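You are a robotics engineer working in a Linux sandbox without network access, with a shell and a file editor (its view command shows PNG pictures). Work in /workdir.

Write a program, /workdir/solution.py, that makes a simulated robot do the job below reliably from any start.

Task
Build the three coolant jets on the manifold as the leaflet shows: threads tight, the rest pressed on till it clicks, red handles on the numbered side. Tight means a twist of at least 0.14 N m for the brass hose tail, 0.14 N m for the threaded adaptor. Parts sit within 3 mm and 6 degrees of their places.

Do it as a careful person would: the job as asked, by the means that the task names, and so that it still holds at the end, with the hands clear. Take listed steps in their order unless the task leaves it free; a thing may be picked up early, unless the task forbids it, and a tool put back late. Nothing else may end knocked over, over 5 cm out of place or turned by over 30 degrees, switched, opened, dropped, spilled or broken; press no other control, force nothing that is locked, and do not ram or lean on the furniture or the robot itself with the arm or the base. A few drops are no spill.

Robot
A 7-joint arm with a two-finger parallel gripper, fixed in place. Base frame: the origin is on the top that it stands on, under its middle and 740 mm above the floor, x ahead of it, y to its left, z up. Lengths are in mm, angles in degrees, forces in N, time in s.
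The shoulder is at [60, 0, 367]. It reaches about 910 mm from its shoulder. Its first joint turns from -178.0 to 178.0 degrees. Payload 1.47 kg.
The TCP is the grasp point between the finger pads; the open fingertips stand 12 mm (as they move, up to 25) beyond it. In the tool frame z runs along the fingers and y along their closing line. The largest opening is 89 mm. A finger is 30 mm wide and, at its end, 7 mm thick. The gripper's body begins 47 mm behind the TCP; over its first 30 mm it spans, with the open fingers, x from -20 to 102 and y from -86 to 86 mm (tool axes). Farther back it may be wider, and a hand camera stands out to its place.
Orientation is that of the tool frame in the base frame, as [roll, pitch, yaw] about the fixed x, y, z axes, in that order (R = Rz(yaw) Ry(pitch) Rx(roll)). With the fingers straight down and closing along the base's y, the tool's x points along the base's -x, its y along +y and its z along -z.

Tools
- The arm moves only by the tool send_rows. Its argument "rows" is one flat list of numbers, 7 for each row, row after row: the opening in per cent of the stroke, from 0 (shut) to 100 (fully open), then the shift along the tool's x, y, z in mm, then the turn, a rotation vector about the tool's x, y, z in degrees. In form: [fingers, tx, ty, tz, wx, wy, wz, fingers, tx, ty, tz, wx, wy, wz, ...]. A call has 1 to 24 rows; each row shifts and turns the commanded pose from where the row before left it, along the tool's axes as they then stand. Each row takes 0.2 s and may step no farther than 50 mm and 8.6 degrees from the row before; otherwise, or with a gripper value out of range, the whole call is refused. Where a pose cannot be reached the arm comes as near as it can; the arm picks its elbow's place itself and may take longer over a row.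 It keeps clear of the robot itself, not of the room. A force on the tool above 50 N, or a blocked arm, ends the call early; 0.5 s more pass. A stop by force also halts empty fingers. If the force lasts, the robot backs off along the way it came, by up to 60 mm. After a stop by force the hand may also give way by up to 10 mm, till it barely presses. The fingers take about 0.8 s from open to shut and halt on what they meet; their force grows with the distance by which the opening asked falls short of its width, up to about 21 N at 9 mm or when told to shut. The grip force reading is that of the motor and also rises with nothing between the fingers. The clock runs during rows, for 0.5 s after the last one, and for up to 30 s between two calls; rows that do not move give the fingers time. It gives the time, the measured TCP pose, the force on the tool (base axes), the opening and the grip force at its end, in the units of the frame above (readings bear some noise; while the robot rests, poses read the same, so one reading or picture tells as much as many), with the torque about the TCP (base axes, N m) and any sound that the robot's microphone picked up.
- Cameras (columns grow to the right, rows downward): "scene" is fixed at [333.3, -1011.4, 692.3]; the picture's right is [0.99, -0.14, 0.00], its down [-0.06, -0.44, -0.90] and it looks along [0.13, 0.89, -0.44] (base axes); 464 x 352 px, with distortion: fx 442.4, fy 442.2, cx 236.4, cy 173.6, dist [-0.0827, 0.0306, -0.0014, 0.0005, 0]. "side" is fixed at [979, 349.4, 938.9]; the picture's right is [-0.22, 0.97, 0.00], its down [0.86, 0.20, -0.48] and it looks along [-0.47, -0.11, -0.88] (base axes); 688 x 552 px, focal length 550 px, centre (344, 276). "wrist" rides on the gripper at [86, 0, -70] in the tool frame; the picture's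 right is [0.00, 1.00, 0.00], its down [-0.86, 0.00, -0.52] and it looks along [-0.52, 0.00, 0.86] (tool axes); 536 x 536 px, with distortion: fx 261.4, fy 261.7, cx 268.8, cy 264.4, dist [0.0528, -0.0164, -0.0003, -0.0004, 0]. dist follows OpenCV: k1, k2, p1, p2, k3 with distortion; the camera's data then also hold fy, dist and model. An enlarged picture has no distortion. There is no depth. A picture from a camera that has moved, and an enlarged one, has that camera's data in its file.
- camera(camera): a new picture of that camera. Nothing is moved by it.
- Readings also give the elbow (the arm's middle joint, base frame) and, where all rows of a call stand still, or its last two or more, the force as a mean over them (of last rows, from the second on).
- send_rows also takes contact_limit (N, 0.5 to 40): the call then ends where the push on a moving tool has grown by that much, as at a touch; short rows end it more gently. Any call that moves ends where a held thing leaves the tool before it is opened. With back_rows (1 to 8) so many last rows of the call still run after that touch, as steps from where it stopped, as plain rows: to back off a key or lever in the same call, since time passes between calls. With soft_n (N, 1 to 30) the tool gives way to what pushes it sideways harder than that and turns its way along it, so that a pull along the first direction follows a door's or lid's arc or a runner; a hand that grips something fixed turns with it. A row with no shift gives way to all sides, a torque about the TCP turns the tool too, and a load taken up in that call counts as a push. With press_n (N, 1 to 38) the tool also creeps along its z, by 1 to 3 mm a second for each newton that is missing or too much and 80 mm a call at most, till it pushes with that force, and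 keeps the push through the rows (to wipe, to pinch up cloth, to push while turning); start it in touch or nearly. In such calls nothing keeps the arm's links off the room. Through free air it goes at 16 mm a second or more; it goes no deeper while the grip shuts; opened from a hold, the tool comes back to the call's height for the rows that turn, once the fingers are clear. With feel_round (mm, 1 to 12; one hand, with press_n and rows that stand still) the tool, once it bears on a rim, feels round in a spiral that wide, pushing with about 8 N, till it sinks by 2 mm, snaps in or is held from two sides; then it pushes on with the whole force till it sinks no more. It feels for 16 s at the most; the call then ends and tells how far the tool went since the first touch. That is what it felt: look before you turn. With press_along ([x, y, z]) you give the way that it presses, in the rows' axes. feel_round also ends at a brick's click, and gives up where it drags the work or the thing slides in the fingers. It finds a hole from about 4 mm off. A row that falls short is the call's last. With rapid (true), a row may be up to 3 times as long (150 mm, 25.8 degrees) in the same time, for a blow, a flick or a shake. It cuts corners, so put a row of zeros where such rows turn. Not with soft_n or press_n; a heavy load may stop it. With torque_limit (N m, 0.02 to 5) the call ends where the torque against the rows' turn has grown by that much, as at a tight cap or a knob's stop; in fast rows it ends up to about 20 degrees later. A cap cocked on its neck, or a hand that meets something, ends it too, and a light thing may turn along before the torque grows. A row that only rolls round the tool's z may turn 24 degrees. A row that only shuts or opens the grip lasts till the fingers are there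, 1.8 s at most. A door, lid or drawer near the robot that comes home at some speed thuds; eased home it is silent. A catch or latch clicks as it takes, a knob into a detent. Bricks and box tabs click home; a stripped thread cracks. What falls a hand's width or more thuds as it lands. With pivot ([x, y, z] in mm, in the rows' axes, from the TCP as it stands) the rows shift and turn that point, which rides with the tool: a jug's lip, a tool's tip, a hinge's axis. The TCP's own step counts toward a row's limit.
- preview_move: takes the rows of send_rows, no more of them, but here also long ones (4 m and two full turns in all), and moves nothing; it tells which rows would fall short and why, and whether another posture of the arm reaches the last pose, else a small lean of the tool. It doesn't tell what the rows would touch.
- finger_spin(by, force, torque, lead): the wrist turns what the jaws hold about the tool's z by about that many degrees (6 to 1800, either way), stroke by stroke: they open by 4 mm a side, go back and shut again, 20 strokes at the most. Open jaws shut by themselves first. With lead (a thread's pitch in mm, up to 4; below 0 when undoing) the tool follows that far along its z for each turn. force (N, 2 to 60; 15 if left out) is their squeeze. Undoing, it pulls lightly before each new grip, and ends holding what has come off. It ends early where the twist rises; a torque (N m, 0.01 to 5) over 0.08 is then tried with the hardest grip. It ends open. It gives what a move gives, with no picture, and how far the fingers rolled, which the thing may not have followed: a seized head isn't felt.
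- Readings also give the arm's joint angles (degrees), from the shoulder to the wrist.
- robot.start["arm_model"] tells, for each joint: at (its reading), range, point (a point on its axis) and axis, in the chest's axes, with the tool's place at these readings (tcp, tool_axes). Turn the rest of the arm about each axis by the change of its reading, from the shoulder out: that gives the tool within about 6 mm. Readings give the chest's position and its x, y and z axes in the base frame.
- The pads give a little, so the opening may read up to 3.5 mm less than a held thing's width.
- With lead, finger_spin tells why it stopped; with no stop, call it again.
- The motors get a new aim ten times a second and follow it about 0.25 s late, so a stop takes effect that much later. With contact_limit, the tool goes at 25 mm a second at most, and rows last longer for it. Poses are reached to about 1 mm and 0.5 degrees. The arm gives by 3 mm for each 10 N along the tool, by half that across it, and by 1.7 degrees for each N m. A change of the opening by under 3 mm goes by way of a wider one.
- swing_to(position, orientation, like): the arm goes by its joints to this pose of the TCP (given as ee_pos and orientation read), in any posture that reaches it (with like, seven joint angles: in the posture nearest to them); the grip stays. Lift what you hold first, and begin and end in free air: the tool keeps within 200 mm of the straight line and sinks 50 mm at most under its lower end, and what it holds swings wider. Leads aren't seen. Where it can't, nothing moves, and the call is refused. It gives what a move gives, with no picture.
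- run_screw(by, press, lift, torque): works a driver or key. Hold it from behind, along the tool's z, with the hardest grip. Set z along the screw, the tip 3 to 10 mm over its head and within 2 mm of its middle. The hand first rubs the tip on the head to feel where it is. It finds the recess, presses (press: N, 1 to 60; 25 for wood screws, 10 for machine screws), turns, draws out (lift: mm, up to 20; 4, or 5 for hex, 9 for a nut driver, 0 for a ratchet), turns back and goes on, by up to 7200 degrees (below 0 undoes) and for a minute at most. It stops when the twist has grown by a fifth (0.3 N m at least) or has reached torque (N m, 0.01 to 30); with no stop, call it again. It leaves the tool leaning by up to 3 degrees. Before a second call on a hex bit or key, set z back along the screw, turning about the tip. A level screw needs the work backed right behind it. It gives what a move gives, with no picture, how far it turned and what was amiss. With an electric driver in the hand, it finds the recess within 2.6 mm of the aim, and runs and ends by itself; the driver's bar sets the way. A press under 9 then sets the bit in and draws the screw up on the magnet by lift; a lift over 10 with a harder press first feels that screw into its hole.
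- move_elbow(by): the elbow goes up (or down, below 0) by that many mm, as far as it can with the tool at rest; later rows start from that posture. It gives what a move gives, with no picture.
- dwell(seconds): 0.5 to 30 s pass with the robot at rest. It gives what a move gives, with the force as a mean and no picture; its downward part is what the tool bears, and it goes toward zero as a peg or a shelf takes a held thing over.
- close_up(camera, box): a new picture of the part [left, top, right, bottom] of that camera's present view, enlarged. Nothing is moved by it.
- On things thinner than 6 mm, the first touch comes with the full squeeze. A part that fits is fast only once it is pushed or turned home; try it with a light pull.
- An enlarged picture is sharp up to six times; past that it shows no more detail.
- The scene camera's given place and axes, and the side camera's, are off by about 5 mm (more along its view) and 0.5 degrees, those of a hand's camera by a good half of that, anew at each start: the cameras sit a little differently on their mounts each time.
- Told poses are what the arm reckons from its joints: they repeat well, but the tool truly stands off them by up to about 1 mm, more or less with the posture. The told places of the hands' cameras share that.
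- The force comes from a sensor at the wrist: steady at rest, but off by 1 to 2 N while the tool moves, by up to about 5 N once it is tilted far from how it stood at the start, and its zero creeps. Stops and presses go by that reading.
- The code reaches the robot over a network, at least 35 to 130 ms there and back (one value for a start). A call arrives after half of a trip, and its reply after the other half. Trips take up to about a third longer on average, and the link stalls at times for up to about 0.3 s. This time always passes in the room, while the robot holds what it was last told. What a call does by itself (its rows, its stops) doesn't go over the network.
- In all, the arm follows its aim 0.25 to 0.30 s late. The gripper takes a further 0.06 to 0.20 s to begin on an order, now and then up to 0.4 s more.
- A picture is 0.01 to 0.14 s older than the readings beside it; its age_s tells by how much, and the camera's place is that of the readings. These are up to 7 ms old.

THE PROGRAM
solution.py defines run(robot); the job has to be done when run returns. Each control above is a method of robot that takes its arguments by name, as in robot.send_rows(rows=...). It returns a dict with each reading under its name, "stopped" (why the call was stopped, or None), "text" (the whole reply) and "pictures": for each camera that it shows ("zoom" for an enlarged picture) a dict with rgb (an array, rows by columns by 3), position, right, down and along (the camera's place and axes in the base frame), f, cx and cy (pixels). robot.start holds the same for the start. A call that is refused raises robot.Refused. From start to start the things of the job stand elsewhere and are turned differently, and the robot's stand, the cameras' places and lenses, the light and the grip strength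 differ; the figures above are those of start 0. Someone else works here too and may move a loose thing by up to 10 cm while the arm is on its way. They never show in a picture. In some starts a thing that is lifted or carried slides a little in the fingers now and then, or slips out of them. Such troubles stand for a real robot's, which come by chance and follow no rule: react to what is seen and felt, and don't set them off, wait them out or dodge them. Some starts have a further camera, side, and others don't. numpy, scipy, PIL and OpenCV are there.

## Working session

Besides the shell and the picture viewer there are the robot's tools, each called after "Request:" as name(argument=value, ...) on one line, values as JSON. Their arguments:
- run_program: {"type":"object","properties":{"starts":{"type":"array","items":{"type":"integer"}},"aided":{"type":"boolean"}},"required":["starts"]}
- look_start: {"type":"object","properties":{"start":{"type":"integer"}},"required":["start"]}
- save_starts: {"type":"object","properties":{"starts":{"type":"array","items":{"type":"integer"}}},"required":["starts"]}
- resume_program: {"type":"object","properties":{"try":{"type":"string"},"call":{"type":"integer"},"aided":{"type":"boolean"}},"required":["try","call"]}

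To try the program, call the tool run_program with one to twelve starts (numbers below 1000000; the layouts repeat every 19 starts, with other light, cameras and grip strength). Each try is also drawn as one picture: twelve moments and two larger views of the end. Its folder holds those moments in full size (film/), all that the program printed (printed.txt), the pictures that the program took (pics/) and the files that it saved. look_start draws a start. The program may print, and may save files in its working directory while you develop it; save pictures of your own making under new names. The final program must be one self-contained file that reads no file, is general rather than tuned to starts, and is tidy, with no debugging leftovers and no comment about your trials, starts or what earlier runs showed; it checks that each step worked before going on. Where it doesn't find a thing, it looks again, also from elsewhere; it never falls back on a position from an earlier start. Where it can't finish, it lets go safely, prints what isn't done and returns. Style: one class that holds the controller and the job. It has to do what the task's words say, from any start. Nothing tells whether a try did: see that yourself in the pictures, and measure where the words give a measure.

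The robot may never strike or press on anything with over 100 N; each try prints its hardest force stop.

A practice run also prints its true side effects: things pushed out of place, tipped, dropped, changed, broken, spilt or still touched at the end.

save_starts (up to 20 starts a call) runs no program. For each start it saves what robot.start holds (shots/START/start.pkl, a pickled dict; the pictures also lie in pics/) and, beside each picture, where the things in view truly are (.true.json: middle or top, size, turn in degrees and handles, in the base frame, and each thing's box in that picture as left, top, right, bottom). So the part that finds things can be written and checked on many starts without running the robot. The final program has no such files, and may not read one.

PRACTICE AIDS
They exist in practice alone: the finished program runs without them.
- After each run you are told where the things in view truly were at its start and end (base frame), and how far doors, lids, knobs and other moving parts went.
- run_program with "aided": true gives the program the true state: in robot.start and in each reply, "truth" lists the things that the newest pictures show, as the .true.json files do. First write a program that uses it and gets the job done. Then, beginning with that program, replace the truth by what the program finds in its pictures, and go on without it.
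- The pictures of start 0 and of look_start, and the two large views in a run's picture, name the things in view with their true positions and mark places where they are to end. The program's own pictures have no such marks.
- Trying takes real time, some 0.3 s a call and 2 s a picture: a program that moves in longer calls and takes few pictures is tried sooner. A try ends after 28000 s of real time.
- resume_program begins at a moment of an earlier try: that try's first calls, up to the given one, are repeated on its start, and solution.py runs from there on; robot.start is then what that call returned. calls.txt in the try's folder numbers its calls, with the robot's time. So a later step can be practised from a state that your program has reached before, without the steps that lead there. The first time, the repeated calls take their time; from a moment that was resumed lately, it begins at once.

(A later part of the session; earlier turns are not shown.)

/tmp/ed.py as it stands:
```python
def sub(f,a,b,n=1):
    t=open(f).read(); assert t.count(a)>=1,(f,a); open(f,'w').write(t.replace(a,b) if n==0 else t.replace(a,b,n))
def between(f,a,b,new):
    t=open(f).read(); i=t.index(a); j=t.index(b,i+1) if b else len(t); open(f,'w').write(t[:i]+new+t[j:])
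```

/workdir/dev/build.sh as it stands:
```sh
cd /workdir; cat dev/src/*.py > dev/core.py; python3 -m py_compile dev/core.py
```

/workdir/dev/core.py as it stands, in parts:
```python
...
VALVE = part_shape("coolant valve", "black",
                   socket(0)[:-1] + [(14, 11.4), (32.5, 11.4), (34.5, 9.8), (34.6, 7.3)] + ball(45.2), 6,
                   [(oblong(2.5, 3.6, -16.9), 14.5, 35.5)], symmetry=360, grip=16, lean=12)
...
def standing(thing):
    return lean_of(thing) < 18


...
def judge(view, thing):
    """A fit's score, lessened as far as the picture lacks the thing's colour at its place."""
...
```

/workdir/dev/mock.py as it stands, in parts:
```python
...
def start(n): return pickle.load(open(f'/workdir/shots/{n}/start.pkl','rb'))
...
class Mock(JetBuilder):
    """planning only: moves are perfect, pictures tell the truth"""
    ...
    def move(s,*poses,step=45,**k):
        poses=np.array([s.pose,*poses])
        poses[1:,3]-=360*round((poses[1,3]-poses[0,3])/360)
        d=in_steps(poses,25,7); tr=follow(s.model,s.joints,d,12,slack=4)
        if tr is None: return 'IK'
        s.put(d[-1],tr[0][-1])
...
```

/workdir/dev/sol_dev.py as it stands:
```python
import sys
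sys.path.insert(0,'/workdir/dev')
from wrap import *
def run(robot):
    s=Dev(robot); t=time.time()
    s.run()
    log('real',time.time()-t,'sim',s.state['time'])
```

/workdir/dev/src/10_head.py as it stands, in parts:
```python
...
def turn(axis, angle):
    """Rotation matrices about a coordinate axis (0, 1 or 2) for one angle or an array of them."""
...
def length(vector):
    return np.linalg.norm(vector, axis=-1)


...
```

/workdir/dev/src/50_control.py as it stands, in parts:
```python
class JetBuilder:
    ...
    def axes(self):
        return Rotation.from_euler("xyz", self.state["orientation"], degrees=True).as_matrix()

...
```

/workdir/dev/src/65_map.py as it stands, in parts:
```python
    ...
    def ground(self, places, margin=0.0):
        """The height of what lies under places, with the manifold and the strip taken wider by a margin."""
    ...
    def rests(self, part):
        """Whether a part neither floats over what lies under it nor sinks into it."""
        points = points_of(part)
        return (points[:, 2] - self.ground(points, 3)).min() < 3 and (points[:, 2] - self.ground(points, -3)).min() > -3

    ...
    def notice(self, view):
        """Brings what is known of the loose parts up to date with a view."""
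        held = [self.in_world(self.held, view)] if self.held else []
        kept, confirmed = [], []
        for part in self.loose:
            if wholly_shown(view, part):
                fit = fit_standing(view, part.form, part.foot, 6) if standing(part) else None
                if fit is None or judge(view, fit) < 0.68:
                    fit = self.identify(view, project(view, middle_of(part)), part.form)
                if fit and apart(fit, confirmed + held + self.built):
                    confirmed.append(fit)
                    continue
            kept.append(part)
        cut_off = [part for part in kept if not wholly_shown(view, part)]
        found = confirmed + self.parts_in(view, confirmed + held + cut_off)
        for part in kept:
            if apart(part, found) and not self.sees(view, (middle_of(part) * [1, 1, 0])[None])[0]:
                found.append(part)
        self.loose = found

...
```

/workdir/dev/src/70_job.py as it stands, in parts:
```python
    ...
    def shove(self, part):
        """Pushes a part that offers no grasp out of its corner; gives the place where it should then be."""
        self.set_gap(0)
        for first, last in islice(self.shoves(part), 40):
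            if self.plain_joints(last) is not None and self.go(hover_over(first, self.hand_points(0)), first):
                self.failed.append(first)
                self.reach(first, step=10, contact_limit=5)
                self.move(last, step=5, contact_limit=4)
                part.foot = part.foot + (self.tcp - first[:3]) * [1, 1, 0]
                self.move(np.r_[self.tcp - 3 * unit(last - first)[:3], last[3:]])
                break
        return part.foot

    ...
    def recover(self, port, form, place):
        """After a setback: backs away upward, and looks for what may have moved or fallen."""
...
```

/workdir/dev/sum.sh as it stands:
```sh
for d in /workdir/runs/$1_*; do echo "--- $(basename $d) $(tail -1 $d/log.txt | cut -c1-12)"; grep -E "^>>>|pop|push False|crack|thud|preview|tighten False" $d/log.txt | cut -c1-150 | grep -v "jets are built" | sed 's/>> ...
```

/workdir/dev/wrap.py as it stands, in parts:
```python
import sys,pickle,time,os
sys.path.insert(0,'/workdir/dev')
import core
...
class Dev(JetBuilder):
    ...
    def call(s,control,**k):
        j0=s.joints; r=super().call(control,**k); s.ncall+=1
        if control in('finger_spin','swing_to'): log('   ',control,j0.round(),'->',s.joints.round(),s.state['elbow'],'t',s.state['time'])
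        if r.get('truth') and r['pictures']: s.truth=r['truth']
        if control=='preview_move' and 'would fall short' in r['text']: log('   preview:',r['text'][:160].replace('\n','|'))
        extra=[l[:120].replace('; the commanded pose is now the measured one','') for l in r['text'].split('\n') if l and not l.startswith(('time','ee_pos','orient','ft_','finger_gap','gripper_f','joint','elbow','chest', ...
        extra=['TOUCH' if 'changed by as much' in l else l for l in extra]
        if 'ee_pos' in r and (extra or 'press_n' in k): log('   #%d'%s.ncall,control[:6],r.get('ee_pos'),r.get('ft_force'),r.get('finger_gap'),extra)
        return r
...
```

```bash
cd /workdir; cp solution.py dev/sol_inj2.py; cp dev/pure_v1.py solution.py; grep -vE "swing_to|natural| held v|search v| top v|heard: snap|push True" runs/035_start119/log.txt | cut -c1-190 | sed 's/>>> Trying again, as//' | head -120; grep natural runs/035_start119/log.txt | uniq -c
```

```text
== long grey hose piece 3 #381 t=904 real=575
 pick v56 #389 [ 218.3 -382.1    0. ] 0.81 err [0.3 0.9 0.2] yaw 0/172.0 tilt 0.0/0 | pose [105.   0.] gt 0 direct gap 26.0 foot [ 0.   0.  43.9]
 INJECT ('long grey hose piece', 3) True [ 462.6 -268.4   58.1   77.6  -42. ]
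 the long grey hose piece slipped out of the fingers.
 no way was found to take a long grey hose piece.
  before err [ 0.  -0.2 -2.8] yaw -19/168.0 tilt 86.4/90 86
   #412 send_r [455.0, -296.1, 44.4] [-0.3, -2.0, 0.6] 0.0 ['TOUCH']
 shove #413 [ 17.9 -80.4  26.2] -> [ 34.9 -52.9  26.2] pose [ 453.3 -298.4   43.9  149.9   -0.1]
 no way was found to take a long grey hose piece.
 pick v60 #426 [ 478.6 -237.1   11.6] 0.81 err [ 0.   0.4 -0.4] yaw -48/148.0 tilt 72.2/72 | pose [-110.1   60.2] gt -12 RELAY gap 25.5 foot [-3.1  0.1 42.7]
 put #434 [ 675.  -165.2    0. ]
 pick v62 #446 [ 676.2 -165.9    0. ] 0.79 err [0.2 0.1 0.2] yaw 0/42.0 tilt 0.0/0 | pose [165.   0.] gt 0 direct gap 25.5 foot [ 0.6 -0.  44. ]
== short green hose piece 1 #463 t=1084 real=767
 pick v65 #471 [ 634.8 -238.7   -0. ] 0.88 err [-0.2  0.3 -0. ] yaw 0/-8.0 tilt 0.0/0 | pose [150.   0.] gt 0 direct gap 26.0 foot [ 0.1  0.  27. ]
 INJECT ('short green hose piece', 1) True [ 406.8 -261.9   53.3  103.5  -42. ]
 the short green hose piece slipped out of the fingers.
 no way was found to take a short green hose piece.
  before err [-0.4  0.7 -0.3] yaw 59/24.0 tilt 97.0/98 97
   #500 send_r [396.1, -265.2, 32.6] [0.2, -0.3, -0.2] 0.0 ['TOUCH']
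 shove #501 [-63.6 -58.4  11.7] -> [-89.  -58.9  11.7] pose [ 399.9 -264.3   32.7   90.3  -15.1]
 no way was found to take a short green hose piece.
  before err [-0.3  0.  -0.5] yaw 45/-9.0 tilt 98.5/100 99
   #511 send_r [382.5, -264.3, 34.8] [1.0, -1.1, 1.4] 0.0 ['TOUCH']
 shove #512 [-80.4 -54.1  11.5] -> [-99.6 -61.5  11.5] pose [ 385.9 -261.9   33.6  105.   -30.2]
 no way was found to take a short green hose piece.
  before err [-0.1  0.1 -0.6] yaw 46/-18.0 tilt 99.1/100 99
   #523 send_r [381.5, -265.9, 33.0] [-0.6, -0.1, -0.2] 0.0 ['TOUCH']
 shove #524 [-83.2 -54.   11.4] -> [-101.7  -59.    11.4] pose [ 385.  -265.3   33.4  104.9  -42. ]
 no way was found to take a short green hose piece.
  before err [ 0.4  0.  -0.3] yaw 43/-125.0 tilt 96.8/98 97
   #534 send_r [371.8, -258.9, 33.4] [-0.1, -0.3, 0.1] 0.0 ['TOUCH']
 shove #535 [-89.8 -56.   11.7] -> [-108.8  -61.8   11.7] pose [ 374.8 -257.3   32.   105.   -15. ]
 no way was found to take a short green hose piece.
  before err [-0.5  1.  -0.6] yaw 46/-142.0 tilt 98.6/98 99
   #549 send_r [363.5, -261.6, 32.4] [0.1, 0.1, 0.9] 0.0 ['TOUCH']
 shove #550 [-99.6 -59.1  11.4] -> [-117.1  -64.5   11.4] pose [ 365.8 -260.1   32.1  285.4   15. ]
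 no way was found to take a short green hose piece.
 pick v76 #567 [ 327.3 -249.6   13.8] 0.62 err [-0.2  0.7 -0.5] yaw 51/-143.0 tilt 98.3/98 | pose [126.6 -16.3] gt 82.0 RELAY gap 26.0 foot [-16.6   0.   21.9]
   #573 send_r [235.0, -296.3, 29.2] [0.3, -0.1, 0.7] 26.0 ['TOUCH']
 put #575 [ 240.  -284.6    0. ]
 pick v78 #583 [ 240.  -289.6    0. ] 0.89 err [0.  0.4 0. ] yaw 0/-31.0 tilt 0.0/0 | pose [120.   0.] gt 0 direct gap 25.5 foot [ 0.3  0.1 27.3]
== short green hose piece 2 #599 t=1445 real=1141
 pick v81 #607 [ 702.1 -353.7    0. ] 0.88 err [0.1 0.3 0. ] yaw 0/18.0 tilt 0.0/0 | pose [150.  12.] gt 12 RELAY gap 25.5 foot [-12.7  -0.   27.2]
 put #614 [ 689.8 -194.7    0. ]
 pick v83 #622 [ 689.6 -194.3    0. ] 0.88 err [0.6 0.7 0. ] yaw 0/30.0 tilt 0.0/0 | pose [165.   0.] gt 0 direct gap 25.5 foot [ 0.5  0.  27.3]
 INJECT ('short green hose piece', 2) True [ 512.1 -258.8   51.2  251.2   54. ]
 the short green hose piece slipped out of the fingers.
 no way was found to take a short green hose piece.
  before err [ 0.4 -0.1 -0.4] yaw -8/138.0 tilt 97.6/99 98
   #650 send_r [507.0, -260.6, 32.9] [-0.4, -0.2, 0.1] 0.0 ['TOUCH']
 shove #651 [ 83.2 -54.2  11.6] -> [ 96.9 -54.3  11.6] pose [ 503.8 -260.6   32.5   90.2  -15. ]
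 no way was found to take a short green hose piece.
  before err [ 0.1  0.8 -0.6] yaw -6/144.0 tilt 98.6/101 99
   #661 send_r [551.3, -265.8, 36.3] [-0.2, -0.3, 0.0] 0.0 ['TOUCH']
 shove #662 [ 86.9 -54.4  11.4] -> [136.2 -53.5  11.4] pose [ 548.3 -265.6   36.8   90.1  -30. ]
 no way was found to take a short green hose piece.
 pick v88 #675 [ 575.1 -239.6   13.7] 0.83 err [ 0.4  0.6 -0.4] yaw 10/-177.0 tilt 97.4/98 | pose [ 87.4 -15.4] gt 82.0 RELAY gap 26.0 foot [-16.8   0.   21.2]
 put #684 [690.4 -90.2   0. ]
 pick v90 #695 [690.2 -91.8   0. ] 0.88 err [0.2 0.2 0. ] yaw 0/-44.0 tilt 0.0/0 | pose [165.   0.] gt 0 direct gap 25.5 foot [ 0.7  0.  27.1]
== short green hose piece 3 #712 t=1706 real=1399
 pick v93 #720 [ 862.3 -149.2    0. ] 0.81 err [ 0.3 -0.2  0. ] yaw 0/73.0 tilt 0.0/0 | pose [165.  34.] gt 34 RELAY gap 26.0 foot [-13.2   0.   28.5]
 put #727 [ 705.4 -135.     0. ]
 pick v95 #735 [ 704.8 -134.7    0. ] 0.87 err [-0.2  0.3  0. ] yaw 0/76.0 tilt 0.0/0 | pose [165.   0.] gt 0 direct gap 26.0 foot [ 0.2  0.  26.4]
 INJECT ('short green hose piece', 3) True [ 445.3 -147.8   52.6   88.1   42. ]
 the short green hose piece slipped out of the fingers.
 no way was found to take a short green hose piece.
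  before err [-0.5  0.6 -0.3] yaw -166/2.0 tilt 97.1/98 97
 shove #764 [-0.6 64.5 11.7] -> [28.2 92.6 11.7] pose [ 441.5 -122.3   32.8  315.2  -30. ]
 no way was found to take a short green hose piece.
 pick v99 #781 [ 494.8 -132.    13.8] 0.84 err [-0.1 -1.  -0.5] yaw -132/-145.0 tilt 98.1/98 | pose [304.6 -16.1] gt 82.0 RELAY gap 26.0 foot [-17.2   0.   22. ]
 put #788 [ 674.8 -119.7    0. ]
 pick v101 #796 [ 675.2 -123.7    0. ] 0.89 err [0.2 0.3 0. ] yaw 0/174.0 tilt 0.0/0 | pose [165.   0.] gt 0 direct gap 25.5 foot [ 0.3  0.1 27.3]
== yellow nozzle 1 #813 t=1928 real=1626
 pick v104 #824 [ 584.8 -108.     0. ] 0.93 err [-0.2  0.   0. ] yaw 0/-171.0 tilt 0.0/0 | pose [165.   0.] gt 0 direct gap 25.5 foot [-0.1 -0.1 26.4]
 INJECT ('yellow nozzle', 1) True [ 484.1 -262.8   50.4   78.7  -42. ]
 the yellow nozzle slipped out of the fingers.
 pick v106 #846 [ 489.1 -255.     6. ] 0.78 err [ 0.1 -7.   6. ] yaw 0/95.0 tilt 0.0/0 | pose [105. -12.] gt -12 RELAY gap 14.5 foot [ 4.6  0.1 34. ]
   #850 send_r [684.6, -198.4, 101.2] [0.0, 0.6, -0.2] 14.5 ['out of reach, approached as far as the arm can: row 1 (row 1: the arm is stretched; short by 3.0 mm and 1.0 degrees)']
 the hand was stopped: it fell short.
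 put #859 [ 645.7 -105.9    0. ]
 pick v109 #868 [ 528.5 -371.8   -0. ] 0.95 err [ 0.5  0.2 -0. ] yaw 0/160.0 tilt 0.0/0 | pose [150.   0.] gt 0 direct gap 25.5 foot [-0.5 -0.  26.7]
== yellow nozzle 2 #891 t=2073 real=1787
 pick v112 #899 [ 646.9 -106.1    0. ] 0.94 err [-0.1 -0.1  0. ] yaw 0/158.0 tilt 0.0/0 | pose [165.   0.] gt 0 direct gap 25.5 foot [-0.1 -0.  27.5]
 INJECT ('yellow nozzle', 2) True [ 376.2 -261.6   51.2  100.9  -42. ]
 the yellow nozzle slipped out of the fingers.
 no way was found to take a yellow nozzle.
  before err [ 0.3 -0.   6.2] yaw -96/118.0 tilt 77.3/107 77
 shove #925 [-84.8 -63.1  16.2] -> [-223.8  -63.1   16.2] pose [ 259.6 -275.3   37.7   90.1  -30.1]
 no way was found to take a yellow nozzle.
 pick v117 #946 [ 280.3 -244.8   13.1] 0.82 err [-1.8 -0.7  2. ] yaw -116/61.0 tilt 93.3/107 | pose [57.9  0. ] gt 0 RELAY gap 38.8 foot [ -4.3 -19.   14.5]
   #951 send_r [227.4, -272.4, 28.0] [-0.4, 0.1, 0.3] 38.5 ['TOUCH']
 put #953 [ 242.  -260.    13.8]
 pick v119 #962 [ 238.4 -261.4   15.9] 0.9 err [ 0.9  0.5 -0.1] yaw -32/133.0 tilt 108.3/107 | pose [ 30.5 -14.3] gt 94.0 RELAY gap 25.5 foot [-16.9  -0.1  18.3]
 put #971 [ 225.2 -270.2    0. ]
 pick v121 #980 [ 732.1 -267.1    0. ] 0.94 err [ 0.1 -0.1  0. ] yaw 0/-140.0 tilt 0.0/0 | pose [165.  12.] gt 12 RELAY gap 26.0 foot [-12.7   0.   27.6]
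 put #987 [ 675.1 -224.8    0. ]
 pick v123 #995 [ 675.3 -224.9    0. ] 0.94 err [0.3 0.1 0. ] yaw 0/-145.0 tilt 0.0/0 | pose [165.   0.] gt 0 direct gap 26.0 foot [-0.5 -0.  26.6]
== yellow nozzle 3 #1016 t=2394 real=2138
 pick v126 #1024 [ 223.6 -273.7    0. ] 0.95 err [0.6 0.3 0. ] yaw 0/-65.0 tilt 0.0/0 | pose [120.   0.] gt 0 direct gap 25.2 foot [-0.  -0.1 27. ]
 INJECT ('yellow nozzle', 3) True [ 544.5 -253.2   50.9   82.9  -42. ]
 the yellow nozzle slipped out of the fingers.
 no way was found to take a yellow nozzle.
  before err [0.3 0.5 6.3] yaw -101/57.0 tilt 76.8/107 77
   #1047 send_r [522.0, -267.5, 42.7] [0.2, 0.1, -0.1] 0.0 ['TOUCH']
 shove #1048 [ 82.2 -66.6  16.3] -> [110.7 -58.6  16.3] pose [ 519.8 -268.7   42.9  105.1    0.1]
 no way was found to take a yellow nozzle.
 pick v130 #1063 [ 546.1 -264.6   13.5] 0.86 err [0.4 0.1 1.5] yaw -73/57.0 tilt 96.2/107 | pose [-83.  34.] gt 34 RELAY gap 38.0 foot [-10.8  18.9  14.6]
   #1069 send_r [675.3, -225.6, 31.5] [-0.3, 0.0, 0.9] 38.0 ['TOUCH']
 put #1071 [ 661.1 -238.    13.7]
 pick v132 #1084 [ 663.2 -235.9   15.7] 0.9 err [-0.5  0.4 -0.2] yaw 161/-90.0 tilt 108.0/107 | pose [222.6 -14. ] gt 94.0 RELAY gap 26.0 foot [-16.5  -0.1  18.3]
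 put #1092 [ 675.7 -224.4    0. ]
 pick v134 #1103 [ 671.2 -228.4    0. ] 0.94 err [0.2 0.6 0. ] yaw 0/25.0 tilt 0.0/0 | pose [165.   0.] gt 0 direct gap 25.2 foot [-0.1 -0.  26.9]
      6   natural grasp: True
     12   natural grasp: False
     18   natural grasp: True
```

```bash
cd /workdir/dev; cat > /tmp/e5.py <<'E'
import sys; sys.path.insert(0,'/tmp')
from ed import *
f='src/65_map.py'
sub(f,'''        return (points[:, 2] - self.ground(points, 3)).min() < 3 and''','''        borne = part.foot[None] if standing(part) else points
        return (borne[:, 2] - self.ground(borne, 3)).min() < 3 and''')
sub(f,'if fit is None or judge(view, fit) < 0.68:','if fit is None or judge(view, fit) < 0.68 or not self.rests(fit):')
sub('src/70_job.py','self.move(last, step=5, contact_limit=4)','self.move(last, step=5, contact_limit=5)')
E
python /tmp/e5.py; sh build.sh; grep -h "stopped" ../runs/03[0125]*/log.txt | grep -o "stopped in row [0-9]*: [a-z ]*" | sed 's/row [0-9]*//' | sort | uniq -c; cd ..; cat > solution.py <<'E'
import sys,os
sys.path.insert(0,'/workdir/dev')
here=os.getcwd(); os.chdir('/workdir/dev'); import mock; os.chdir(here)
from wrap import *
def run(robot):
    print(robot.start['text'].replace('\n',' | '))
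    m=mock.Mock(12); s=Dev.__new__(Dev); vars(s).update(vars(m)); s.robot=robot; s.state=robot.start; s.commanded=s.tcp,s.axes; s.opening=0.
    v=min(s.loose,key=lambda p:length(p.foot[:2]-[201,182])); s.loose=[p for p in s.loose if p is not v]
    s.held=Record(form=VALVE,foot=np.array([-10,0,41.]),axes=s.axes.T@turn(2,-16),width=23,tilt=12,direct=False)
    s.recover(s.ports[1],VALVE,s.tcp); print(s.state['text'].replace('\n',' | '))
E
```

```text
      5 stopped in : it sank and bears again
      4 stopped in : the arm was blocked 
      9 stopped in : the held thing left the tool
     93 stopped in : the torque grew by the amount asked
```

Request:
resume_program(try="033_start202", call=251)

```text
start 202: the program ran to its end; ended at 630 s after 4 calls; force stops 1, the hardest at 50 N; side effects: jet valve is still touched; picture: runs/036_start202/film.png
truly, at the start (base frame, mm): brass hose tail middle [518.0, 160.0, 23.0], turned 59.0 degrees; threaded adaptor middle [598.0, 241.0, 18.0], turned -107.0 degrees; threaded adaptor middle [470.0, 284.0, 24.0], turned -133.0 degrees; threaded adaptor middle [246.0, 35.0, 18.0], turned -176.0 degrees; coolant valve middle [157.0, 109.0, 25.0], turned -33.0 degrees; coolant valve middle [303.0, -45.0, 25.0], turned 125.0 degrees; coolant valve middle [201.0, 182.0, 25.0], turned 111.0 degrees; long grey hose piece middle [150.0, -140.0, 26.0], turned -17.0 degrees; long grey hose piece middle [216.0, -62.0, 26.0], turned 31.0 degrees; long grey hose piece middle [341.0, -7.0, 26.0], turned -71.0 degrees; short green hose piece middle [534.0, 258.0, 16.0], turned -46.0 degrees; short green hose piece middle [420.0, 523.0, 16.0], turned 20.0 degrees; short green hose piece middle [717.0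, 391.0, 16.0], turned -12.0 degrees; yellow nozzle middle [619.0, 331.0, 19.0], turned -71.0 degrees; yellow nozzle middle [445.0, 46.0, 19.0], turned 65.0 degrees; yellow nozzle middle [529.0, 348.0, 19.0], turned -145.0 degrees
truly, at the end (base frame, mm): brass hose tail middle [276.0, 134.0, 49.0], turned -165.0 degrees; threaded adaptor middle [424.0, 283.0, 44.0], turned -46.0 degrees; threaded adaptor middle [375.0, 233.0, 44.0], turned -47.0 degrees; threaded adaptor middle [325.0, 184.0, 44.0], turned -47.0 degrees; coolant valve middle [157.0, 109.0, 25.0], turned -33.0 degrees; coolant valve middle [303.0, -45.0, 25.0], turned 125.0 degrees; coolant valve middle [376.0, 225.0, 322.0], turned -25.0 degrees; long grey hose piece middle [150.0, -140.0, 26.0], turned -17.0 degrees; long grey hose piece middle [216.0, -62.0, 26.0], turned 31.0 degrees; long grey hose piece middle [341.0, -7.0, 26.0], turned -71.0 degrees; short green hose piece middle [534.0, 258.0, 16.0], turned -46.0 degrees; short green hose piece middle [420.0, 523.0, 16.0], turned 20.0 degrees; short green hose piece middle [717.0, 391.0, 16.0], turned -12.0 degrees; yellow nozzle middle [619.0, 331.0, 19.0], turned -71.0 degrees; yellow nozzle middle [445.0, 46.0, 19.0], turned 65.0 degrees; yellow nozzle middle [529.0, 348.0, 19.0], turned -145.0 degrees
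time: 622.6 | ee_pos: [201.3, 214.0, 106.3] | orientation: [-179.8, -12.0, 45.6] | ft_force: [-0.8, 0.4, -0.4] | ft_torque: [-0.06, -0.12, -0.02] | finger_gap: 22.9 | gripper_force: 27.8 | joint angles: [47.1, -3.9, 30.9, 175.6, 60.3, -5.0, -28.0] | elbow: [57.0, 37.1, 662.2] | out of reach, approached as far as the arm can: row 22 (row 22: the arm would meet the robot's body; short by 2.0 mm and 6.0 degrees) | joints allow a turn about the tool's z of: [0.0, -240.0] | chest position: [-0.0, 0.0, 367.2] | chest axes: [[1.0, 0.0, 0.0], [0.0, 1.0, 0.0], [0.0, 0.0, 1.0]] | stops so far: 1, the hardest at 50 N
time: 630.1 | ee_pos: [383.9, 234.6, 340.0] | orientation: [180.0, -10.3, 36.1] | ft_force: [-0.7, -0.1, 0.0] | ft_torque: [0.0, -0.09, 0.0] | finger_gap: 22.9 | gripper_force: 27.4 | joint angles: [35.7, -21.5, 0.2, 139.0, 0.1, 52.2, -0.3] | elbow: [12.1, -34.0, 659.1] | chest position: [-0.0, 0.0, 367.2] | chest axes: [[1.0, -0.0001, 0.0], [0.0001, 1.0, 0.0], [0.0, 0.0, 1.0]] | stops so far: 1, the hardest at 50 N
```

```bash
cd /workdir; cp dev/pure_v1.py solution.py; awk 'BEGIN{p=0}{d=$2-p;p=$2; n=$4; if(n=="send_rows")n=""; if(n=="preview_move")n="p"; if(n=="close_up")n="PIC"; if(n=="p")printf "p "; else printf "%d:%s%.1f ",$1,n,d} NR==250{exit}' runs/033_start202/calls.txt | fold -w 230; echo; grep -E "tighten|torque grew" runs/032_start126/log.txt | cut -c1-170
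```

```text
1:swing_to6.6 p 3:2.6 4:PIC0.1 p 6:5.3 7:PIC0.0 p 9:2.2 10:PIC0.1 p 12:5.4 13:2.1 14:PIC0.0 p 16:2.2 17:PIC0.1 p 19:5.4 20:2.0 21:PIC0.1 p 23:3.9 24:PIC0.0 p 26:4.6 27:PIC0.1 p 29:5.3 30:PIC0.1 p 32:2.4 33:PIC0.1 p 35:5.4 36:1.7 3
7:PIC0.0 38:8.5 p 40:4.6 41:PIC0.1 p 43:1.4 44:3.5 45:1.2 46:1.9 p 48:5.2 49:PIC0.1 50:2.1 51:1.2 52:1.7 53:7.3 54:1.2 55:1.8 56:PIC0.1 57:1.7 p 59:1.4 60:3.2 61:4.3 62:3.7 63:3.8 64:3.8 65:4.0 66:4.2 67:4.1 68:4.2 69:6.6 70:1.0 7
1:1.6 72:0.8 73:0.8 74:0.8 75:0.8 76:0.9 77:0.8 78:1.6 79:1.8 80:PIC0.1 81:1.4 p 83:1.8 84:PIC0.1 p 86:1.4 87:3.5 88:1.2 89:1.9 p 91:3.8 92:PIC0.0 93:10.9 94:1.8 95:1.3 96:2.0 97:1.1 p 99:1.6 100:PIC0.1 p 102:1.4 103:3.5 104:1.8 1
05:1.8 p 107:2.6 108:PIC0.0 109:2.2 110:2.1 111:1.0 112:1.8 113:PIC0.1 114:1.7 p 116:1.4 117:2.9 118:3.8 119:3.8 120:3.8 121:4.3 122:4.4 123:3.7 124:4.3 125:4.2 126:6.6 127:2.0 128:1.6 129:0.8 130:0.9 131:0.8 132:0.8 133:1.8 134:1
.8 135:PIC0.1 136:1.4 p 138:2.8 139:PIC0.1 p 141:1.4 142:3.3 143:1.3 144:1.6 p 146:3.8 147:PIC0.0 148:2.3 149:1.2 150:1.2 151:1.7 152:17.6 153:1.6 154:1.8 155:1.1 156:2.2 p 158:2.2 159:PIC0.1 p 161:4.2 162:PIC0.1 p 164:3.6 165:PIC
0.1 p 167:2.8 168:PIC0.1 169:1.5 p 171:1.8 172:2.8 173:3.9 174:4.2 175:3.9 176:4.1 177:3.8 178:4.0 179:3.6 180:4.2 181:5.8 182:3.6 183:1.7 184:0.8 185:0.8 186:0.8 187:0.8 188:0.9 189:1.0 190:1.8 191:PIC0.0 192:1.8 p 194:2.5 195:PI
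C0.0 p 197:1.4 198:3.5 199:1.2 200:1.9 p 202:3.0 203:PIC0.1 204:2.4 205:2.0 206:1.2 207:1.8 208:PIC0.1 209:1.9 p 211:1.4 212:3.0 213:4.2 214:4.3 215:4.2 216:4.1 217:4.0 218:4.4 219:4.2 220:4.3 221:7.4 222:3.4 223:1.5 224:0.8 225:0
.8 226:0.8 227:0.8 228:0.9 229:0.8 230:1.2 231:1.8 232:PIC0.1 p 234:3.0 235:PIC0.1 p 237:5.4 238:2.8 239:PIC0.1 p 241:5.4 242:2.9 243:PIC0.0 p 245:5.5 246:2.8 247:3.5 248:1.2 249:1.8 p 
   #72 send_r [276.0, 134.4, 63.3] [-1.4, 0.0, -0.1] 24.8 ['stopped in row 3: the torque grew by the amount asked']
  tighten True 960.0 [-0.09, 0.03, 0.0] 57s
   #128 send_r [326.0, 183.8, 64.0] [0.0, 0.2, -0.1] 24.4 ['stopped in row 3: the torque grew by the amount asked']
  tighten True 960.0 [-0.06, -0.05, 0.0] 55s
   #171 send_r [375.0, 233.9, 63.4] [-0.5, 0.3, -0.5] 28.3 ['stopped in row 5: the torque grew by the amount asked']
  tighten True 1080.0 [-0.06, -0.08, 0.0] 59s
   #213 send_r [424.3, 282.8, 63.0] [0.1, 0.1, -0.7] 28.3 ['stopped in row 4: the torque grew by the amount asked']
  tighten True 1080.0 [-0.09, 0.0, 0.0] 60s
```

```bash
cd /workdir/dev; python - <<'E'
import sys; sys.path.insert(0,'/tmp')
from ed import *
sub('wrap.py',"        extra=['TOUCH' if","        st=[l for l in r['text'].split('\\n') if l.startswith('stops so far')]\n        if st and st!=getattr(s,'stops',None): s.stops=st; extra+=['STOP '+st[0]]\n        extra=['TOUCH' if")
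sub('sum.sh','|preview|','|preview|STOP|shove|')
E
cp sol_dev.py ../solution.py; python - <<'E'
import cv2,numpy as np,glob
fs=sorted(glob.glob('/workdir/runs/033_start202/pics/*_zoom.png'))
print([f[-12:-9] for f in fs])
ims=[cv2.putText(cv2.resize(cv2.imread(f),(330,330)),f[-12:-9],(5,25),0,.8,(0,255,0),2) for f in fs[19:29]]
cv2.imwrite('/workdir/m1.png',np.vstack([np.hstack(ims[:5]),np.hstack(ims[5:])]))
E
```

```text
['005', '009', '012', '017', '020', '026', '030', '034', '039', '043', '049', '054', '065', '073', '102', '107', '116', '125', '134', '140', '165', '169', '178', '192', '196', '199', '203', '228', '232', '241', '246', '272', '275', '280', '284', '385']
```

View /workdir/m1.png

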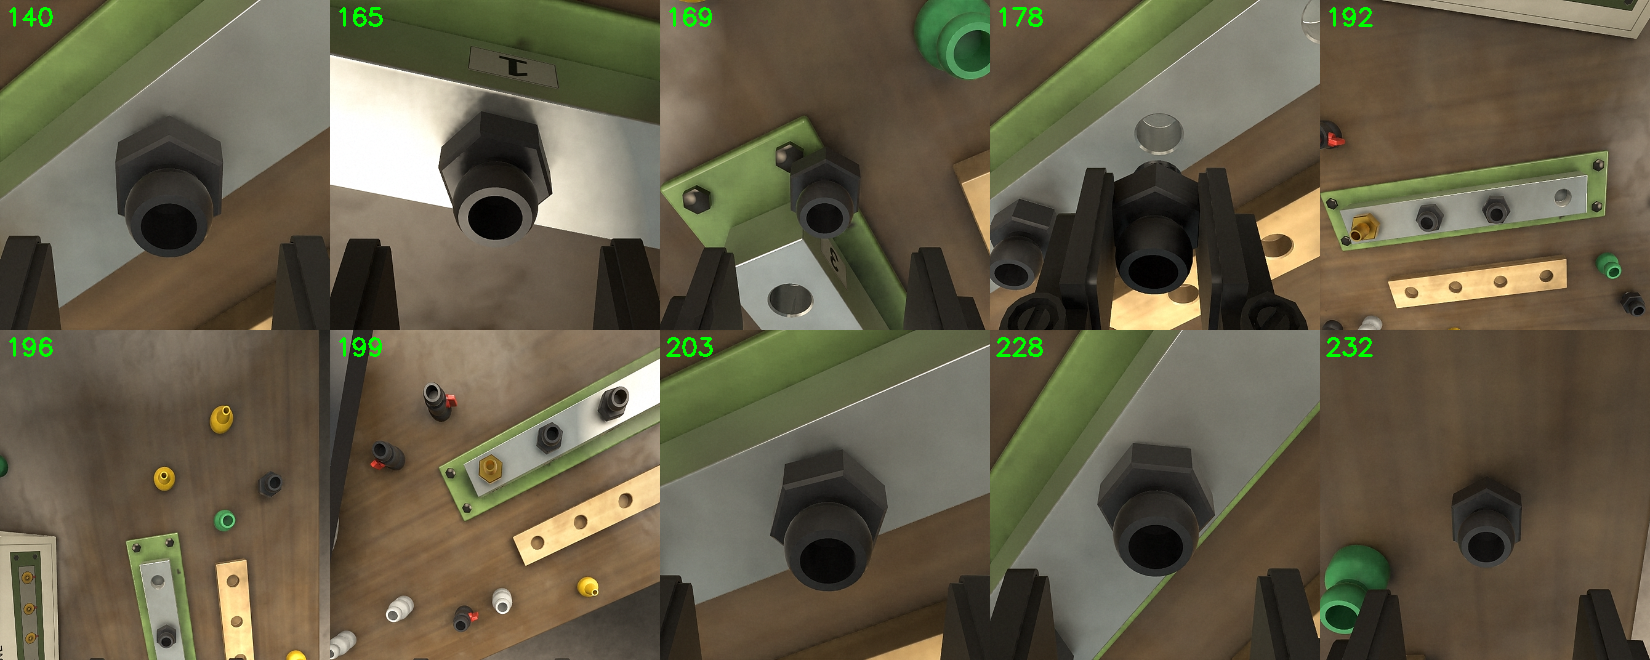

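```bash
cd /workdir; cat solution.py | head -30; ls dev dev/src; sh dev/build.sh; wc -l dev/core.py; cat dev/sum.sh; ls | tail -20
```

```text
import sys
sys.path.insert(0,'/workdir/dev')
from wrap import *
def run(robot):
    s=Dev(robot); t=time.time()
    s.run()
    log('real',time.time()-t,'sim',s.state['time'])
dev:
__pycache__
build.sh
coarse.py
core.py
lib.py
man0.pkl
man0.py
mans.pkl
mc.py
mock.py
mont.py
pure_v1.py
pv.py
rect.py
sol_dev.py
sol_inj.py
sol_inj2.py
src
sum.sh
t_126.py
t_211.py
t_a.py
t_b.py
t_c.py
t_d.py
t_e.py
t_f.py
t_g.py
t_h.py
t_i.py
t_j.py
t_k.py
t_l.py
t_m.py
t_n.py
t_o.py
t_outline.py
t_p.py
t_q.py
t_r.py
t_s.py
t_v.py
t_w.py
t_x.py
t_y.py
t_z.py
tl.py
wrap.py
xp.py

dev/src:
10_head.py
20_shapes.py
30_vision.py
35_parts.py
40_arm.py
50_control.py
60_survey.py
65_map.py
70_job.py
99_run.py
1865 dev/core.py
for d in /workdir/runs/$1_*; do echo "--- $(basename $d) $(tail -1 $d/log.txt | cut -c1-12)"; grep -E "^>>>|pop|push False|crack|thud|preview|STOP|shove|tighten False" $d/log.txt | cut -c1-150 | grep -v "jets are built" | sed 's/>>> Trying again, as//'; done
__pycache__
dev
m1.png
m2.png
m3.png
pics
runs
shots
solution.py
start0
```

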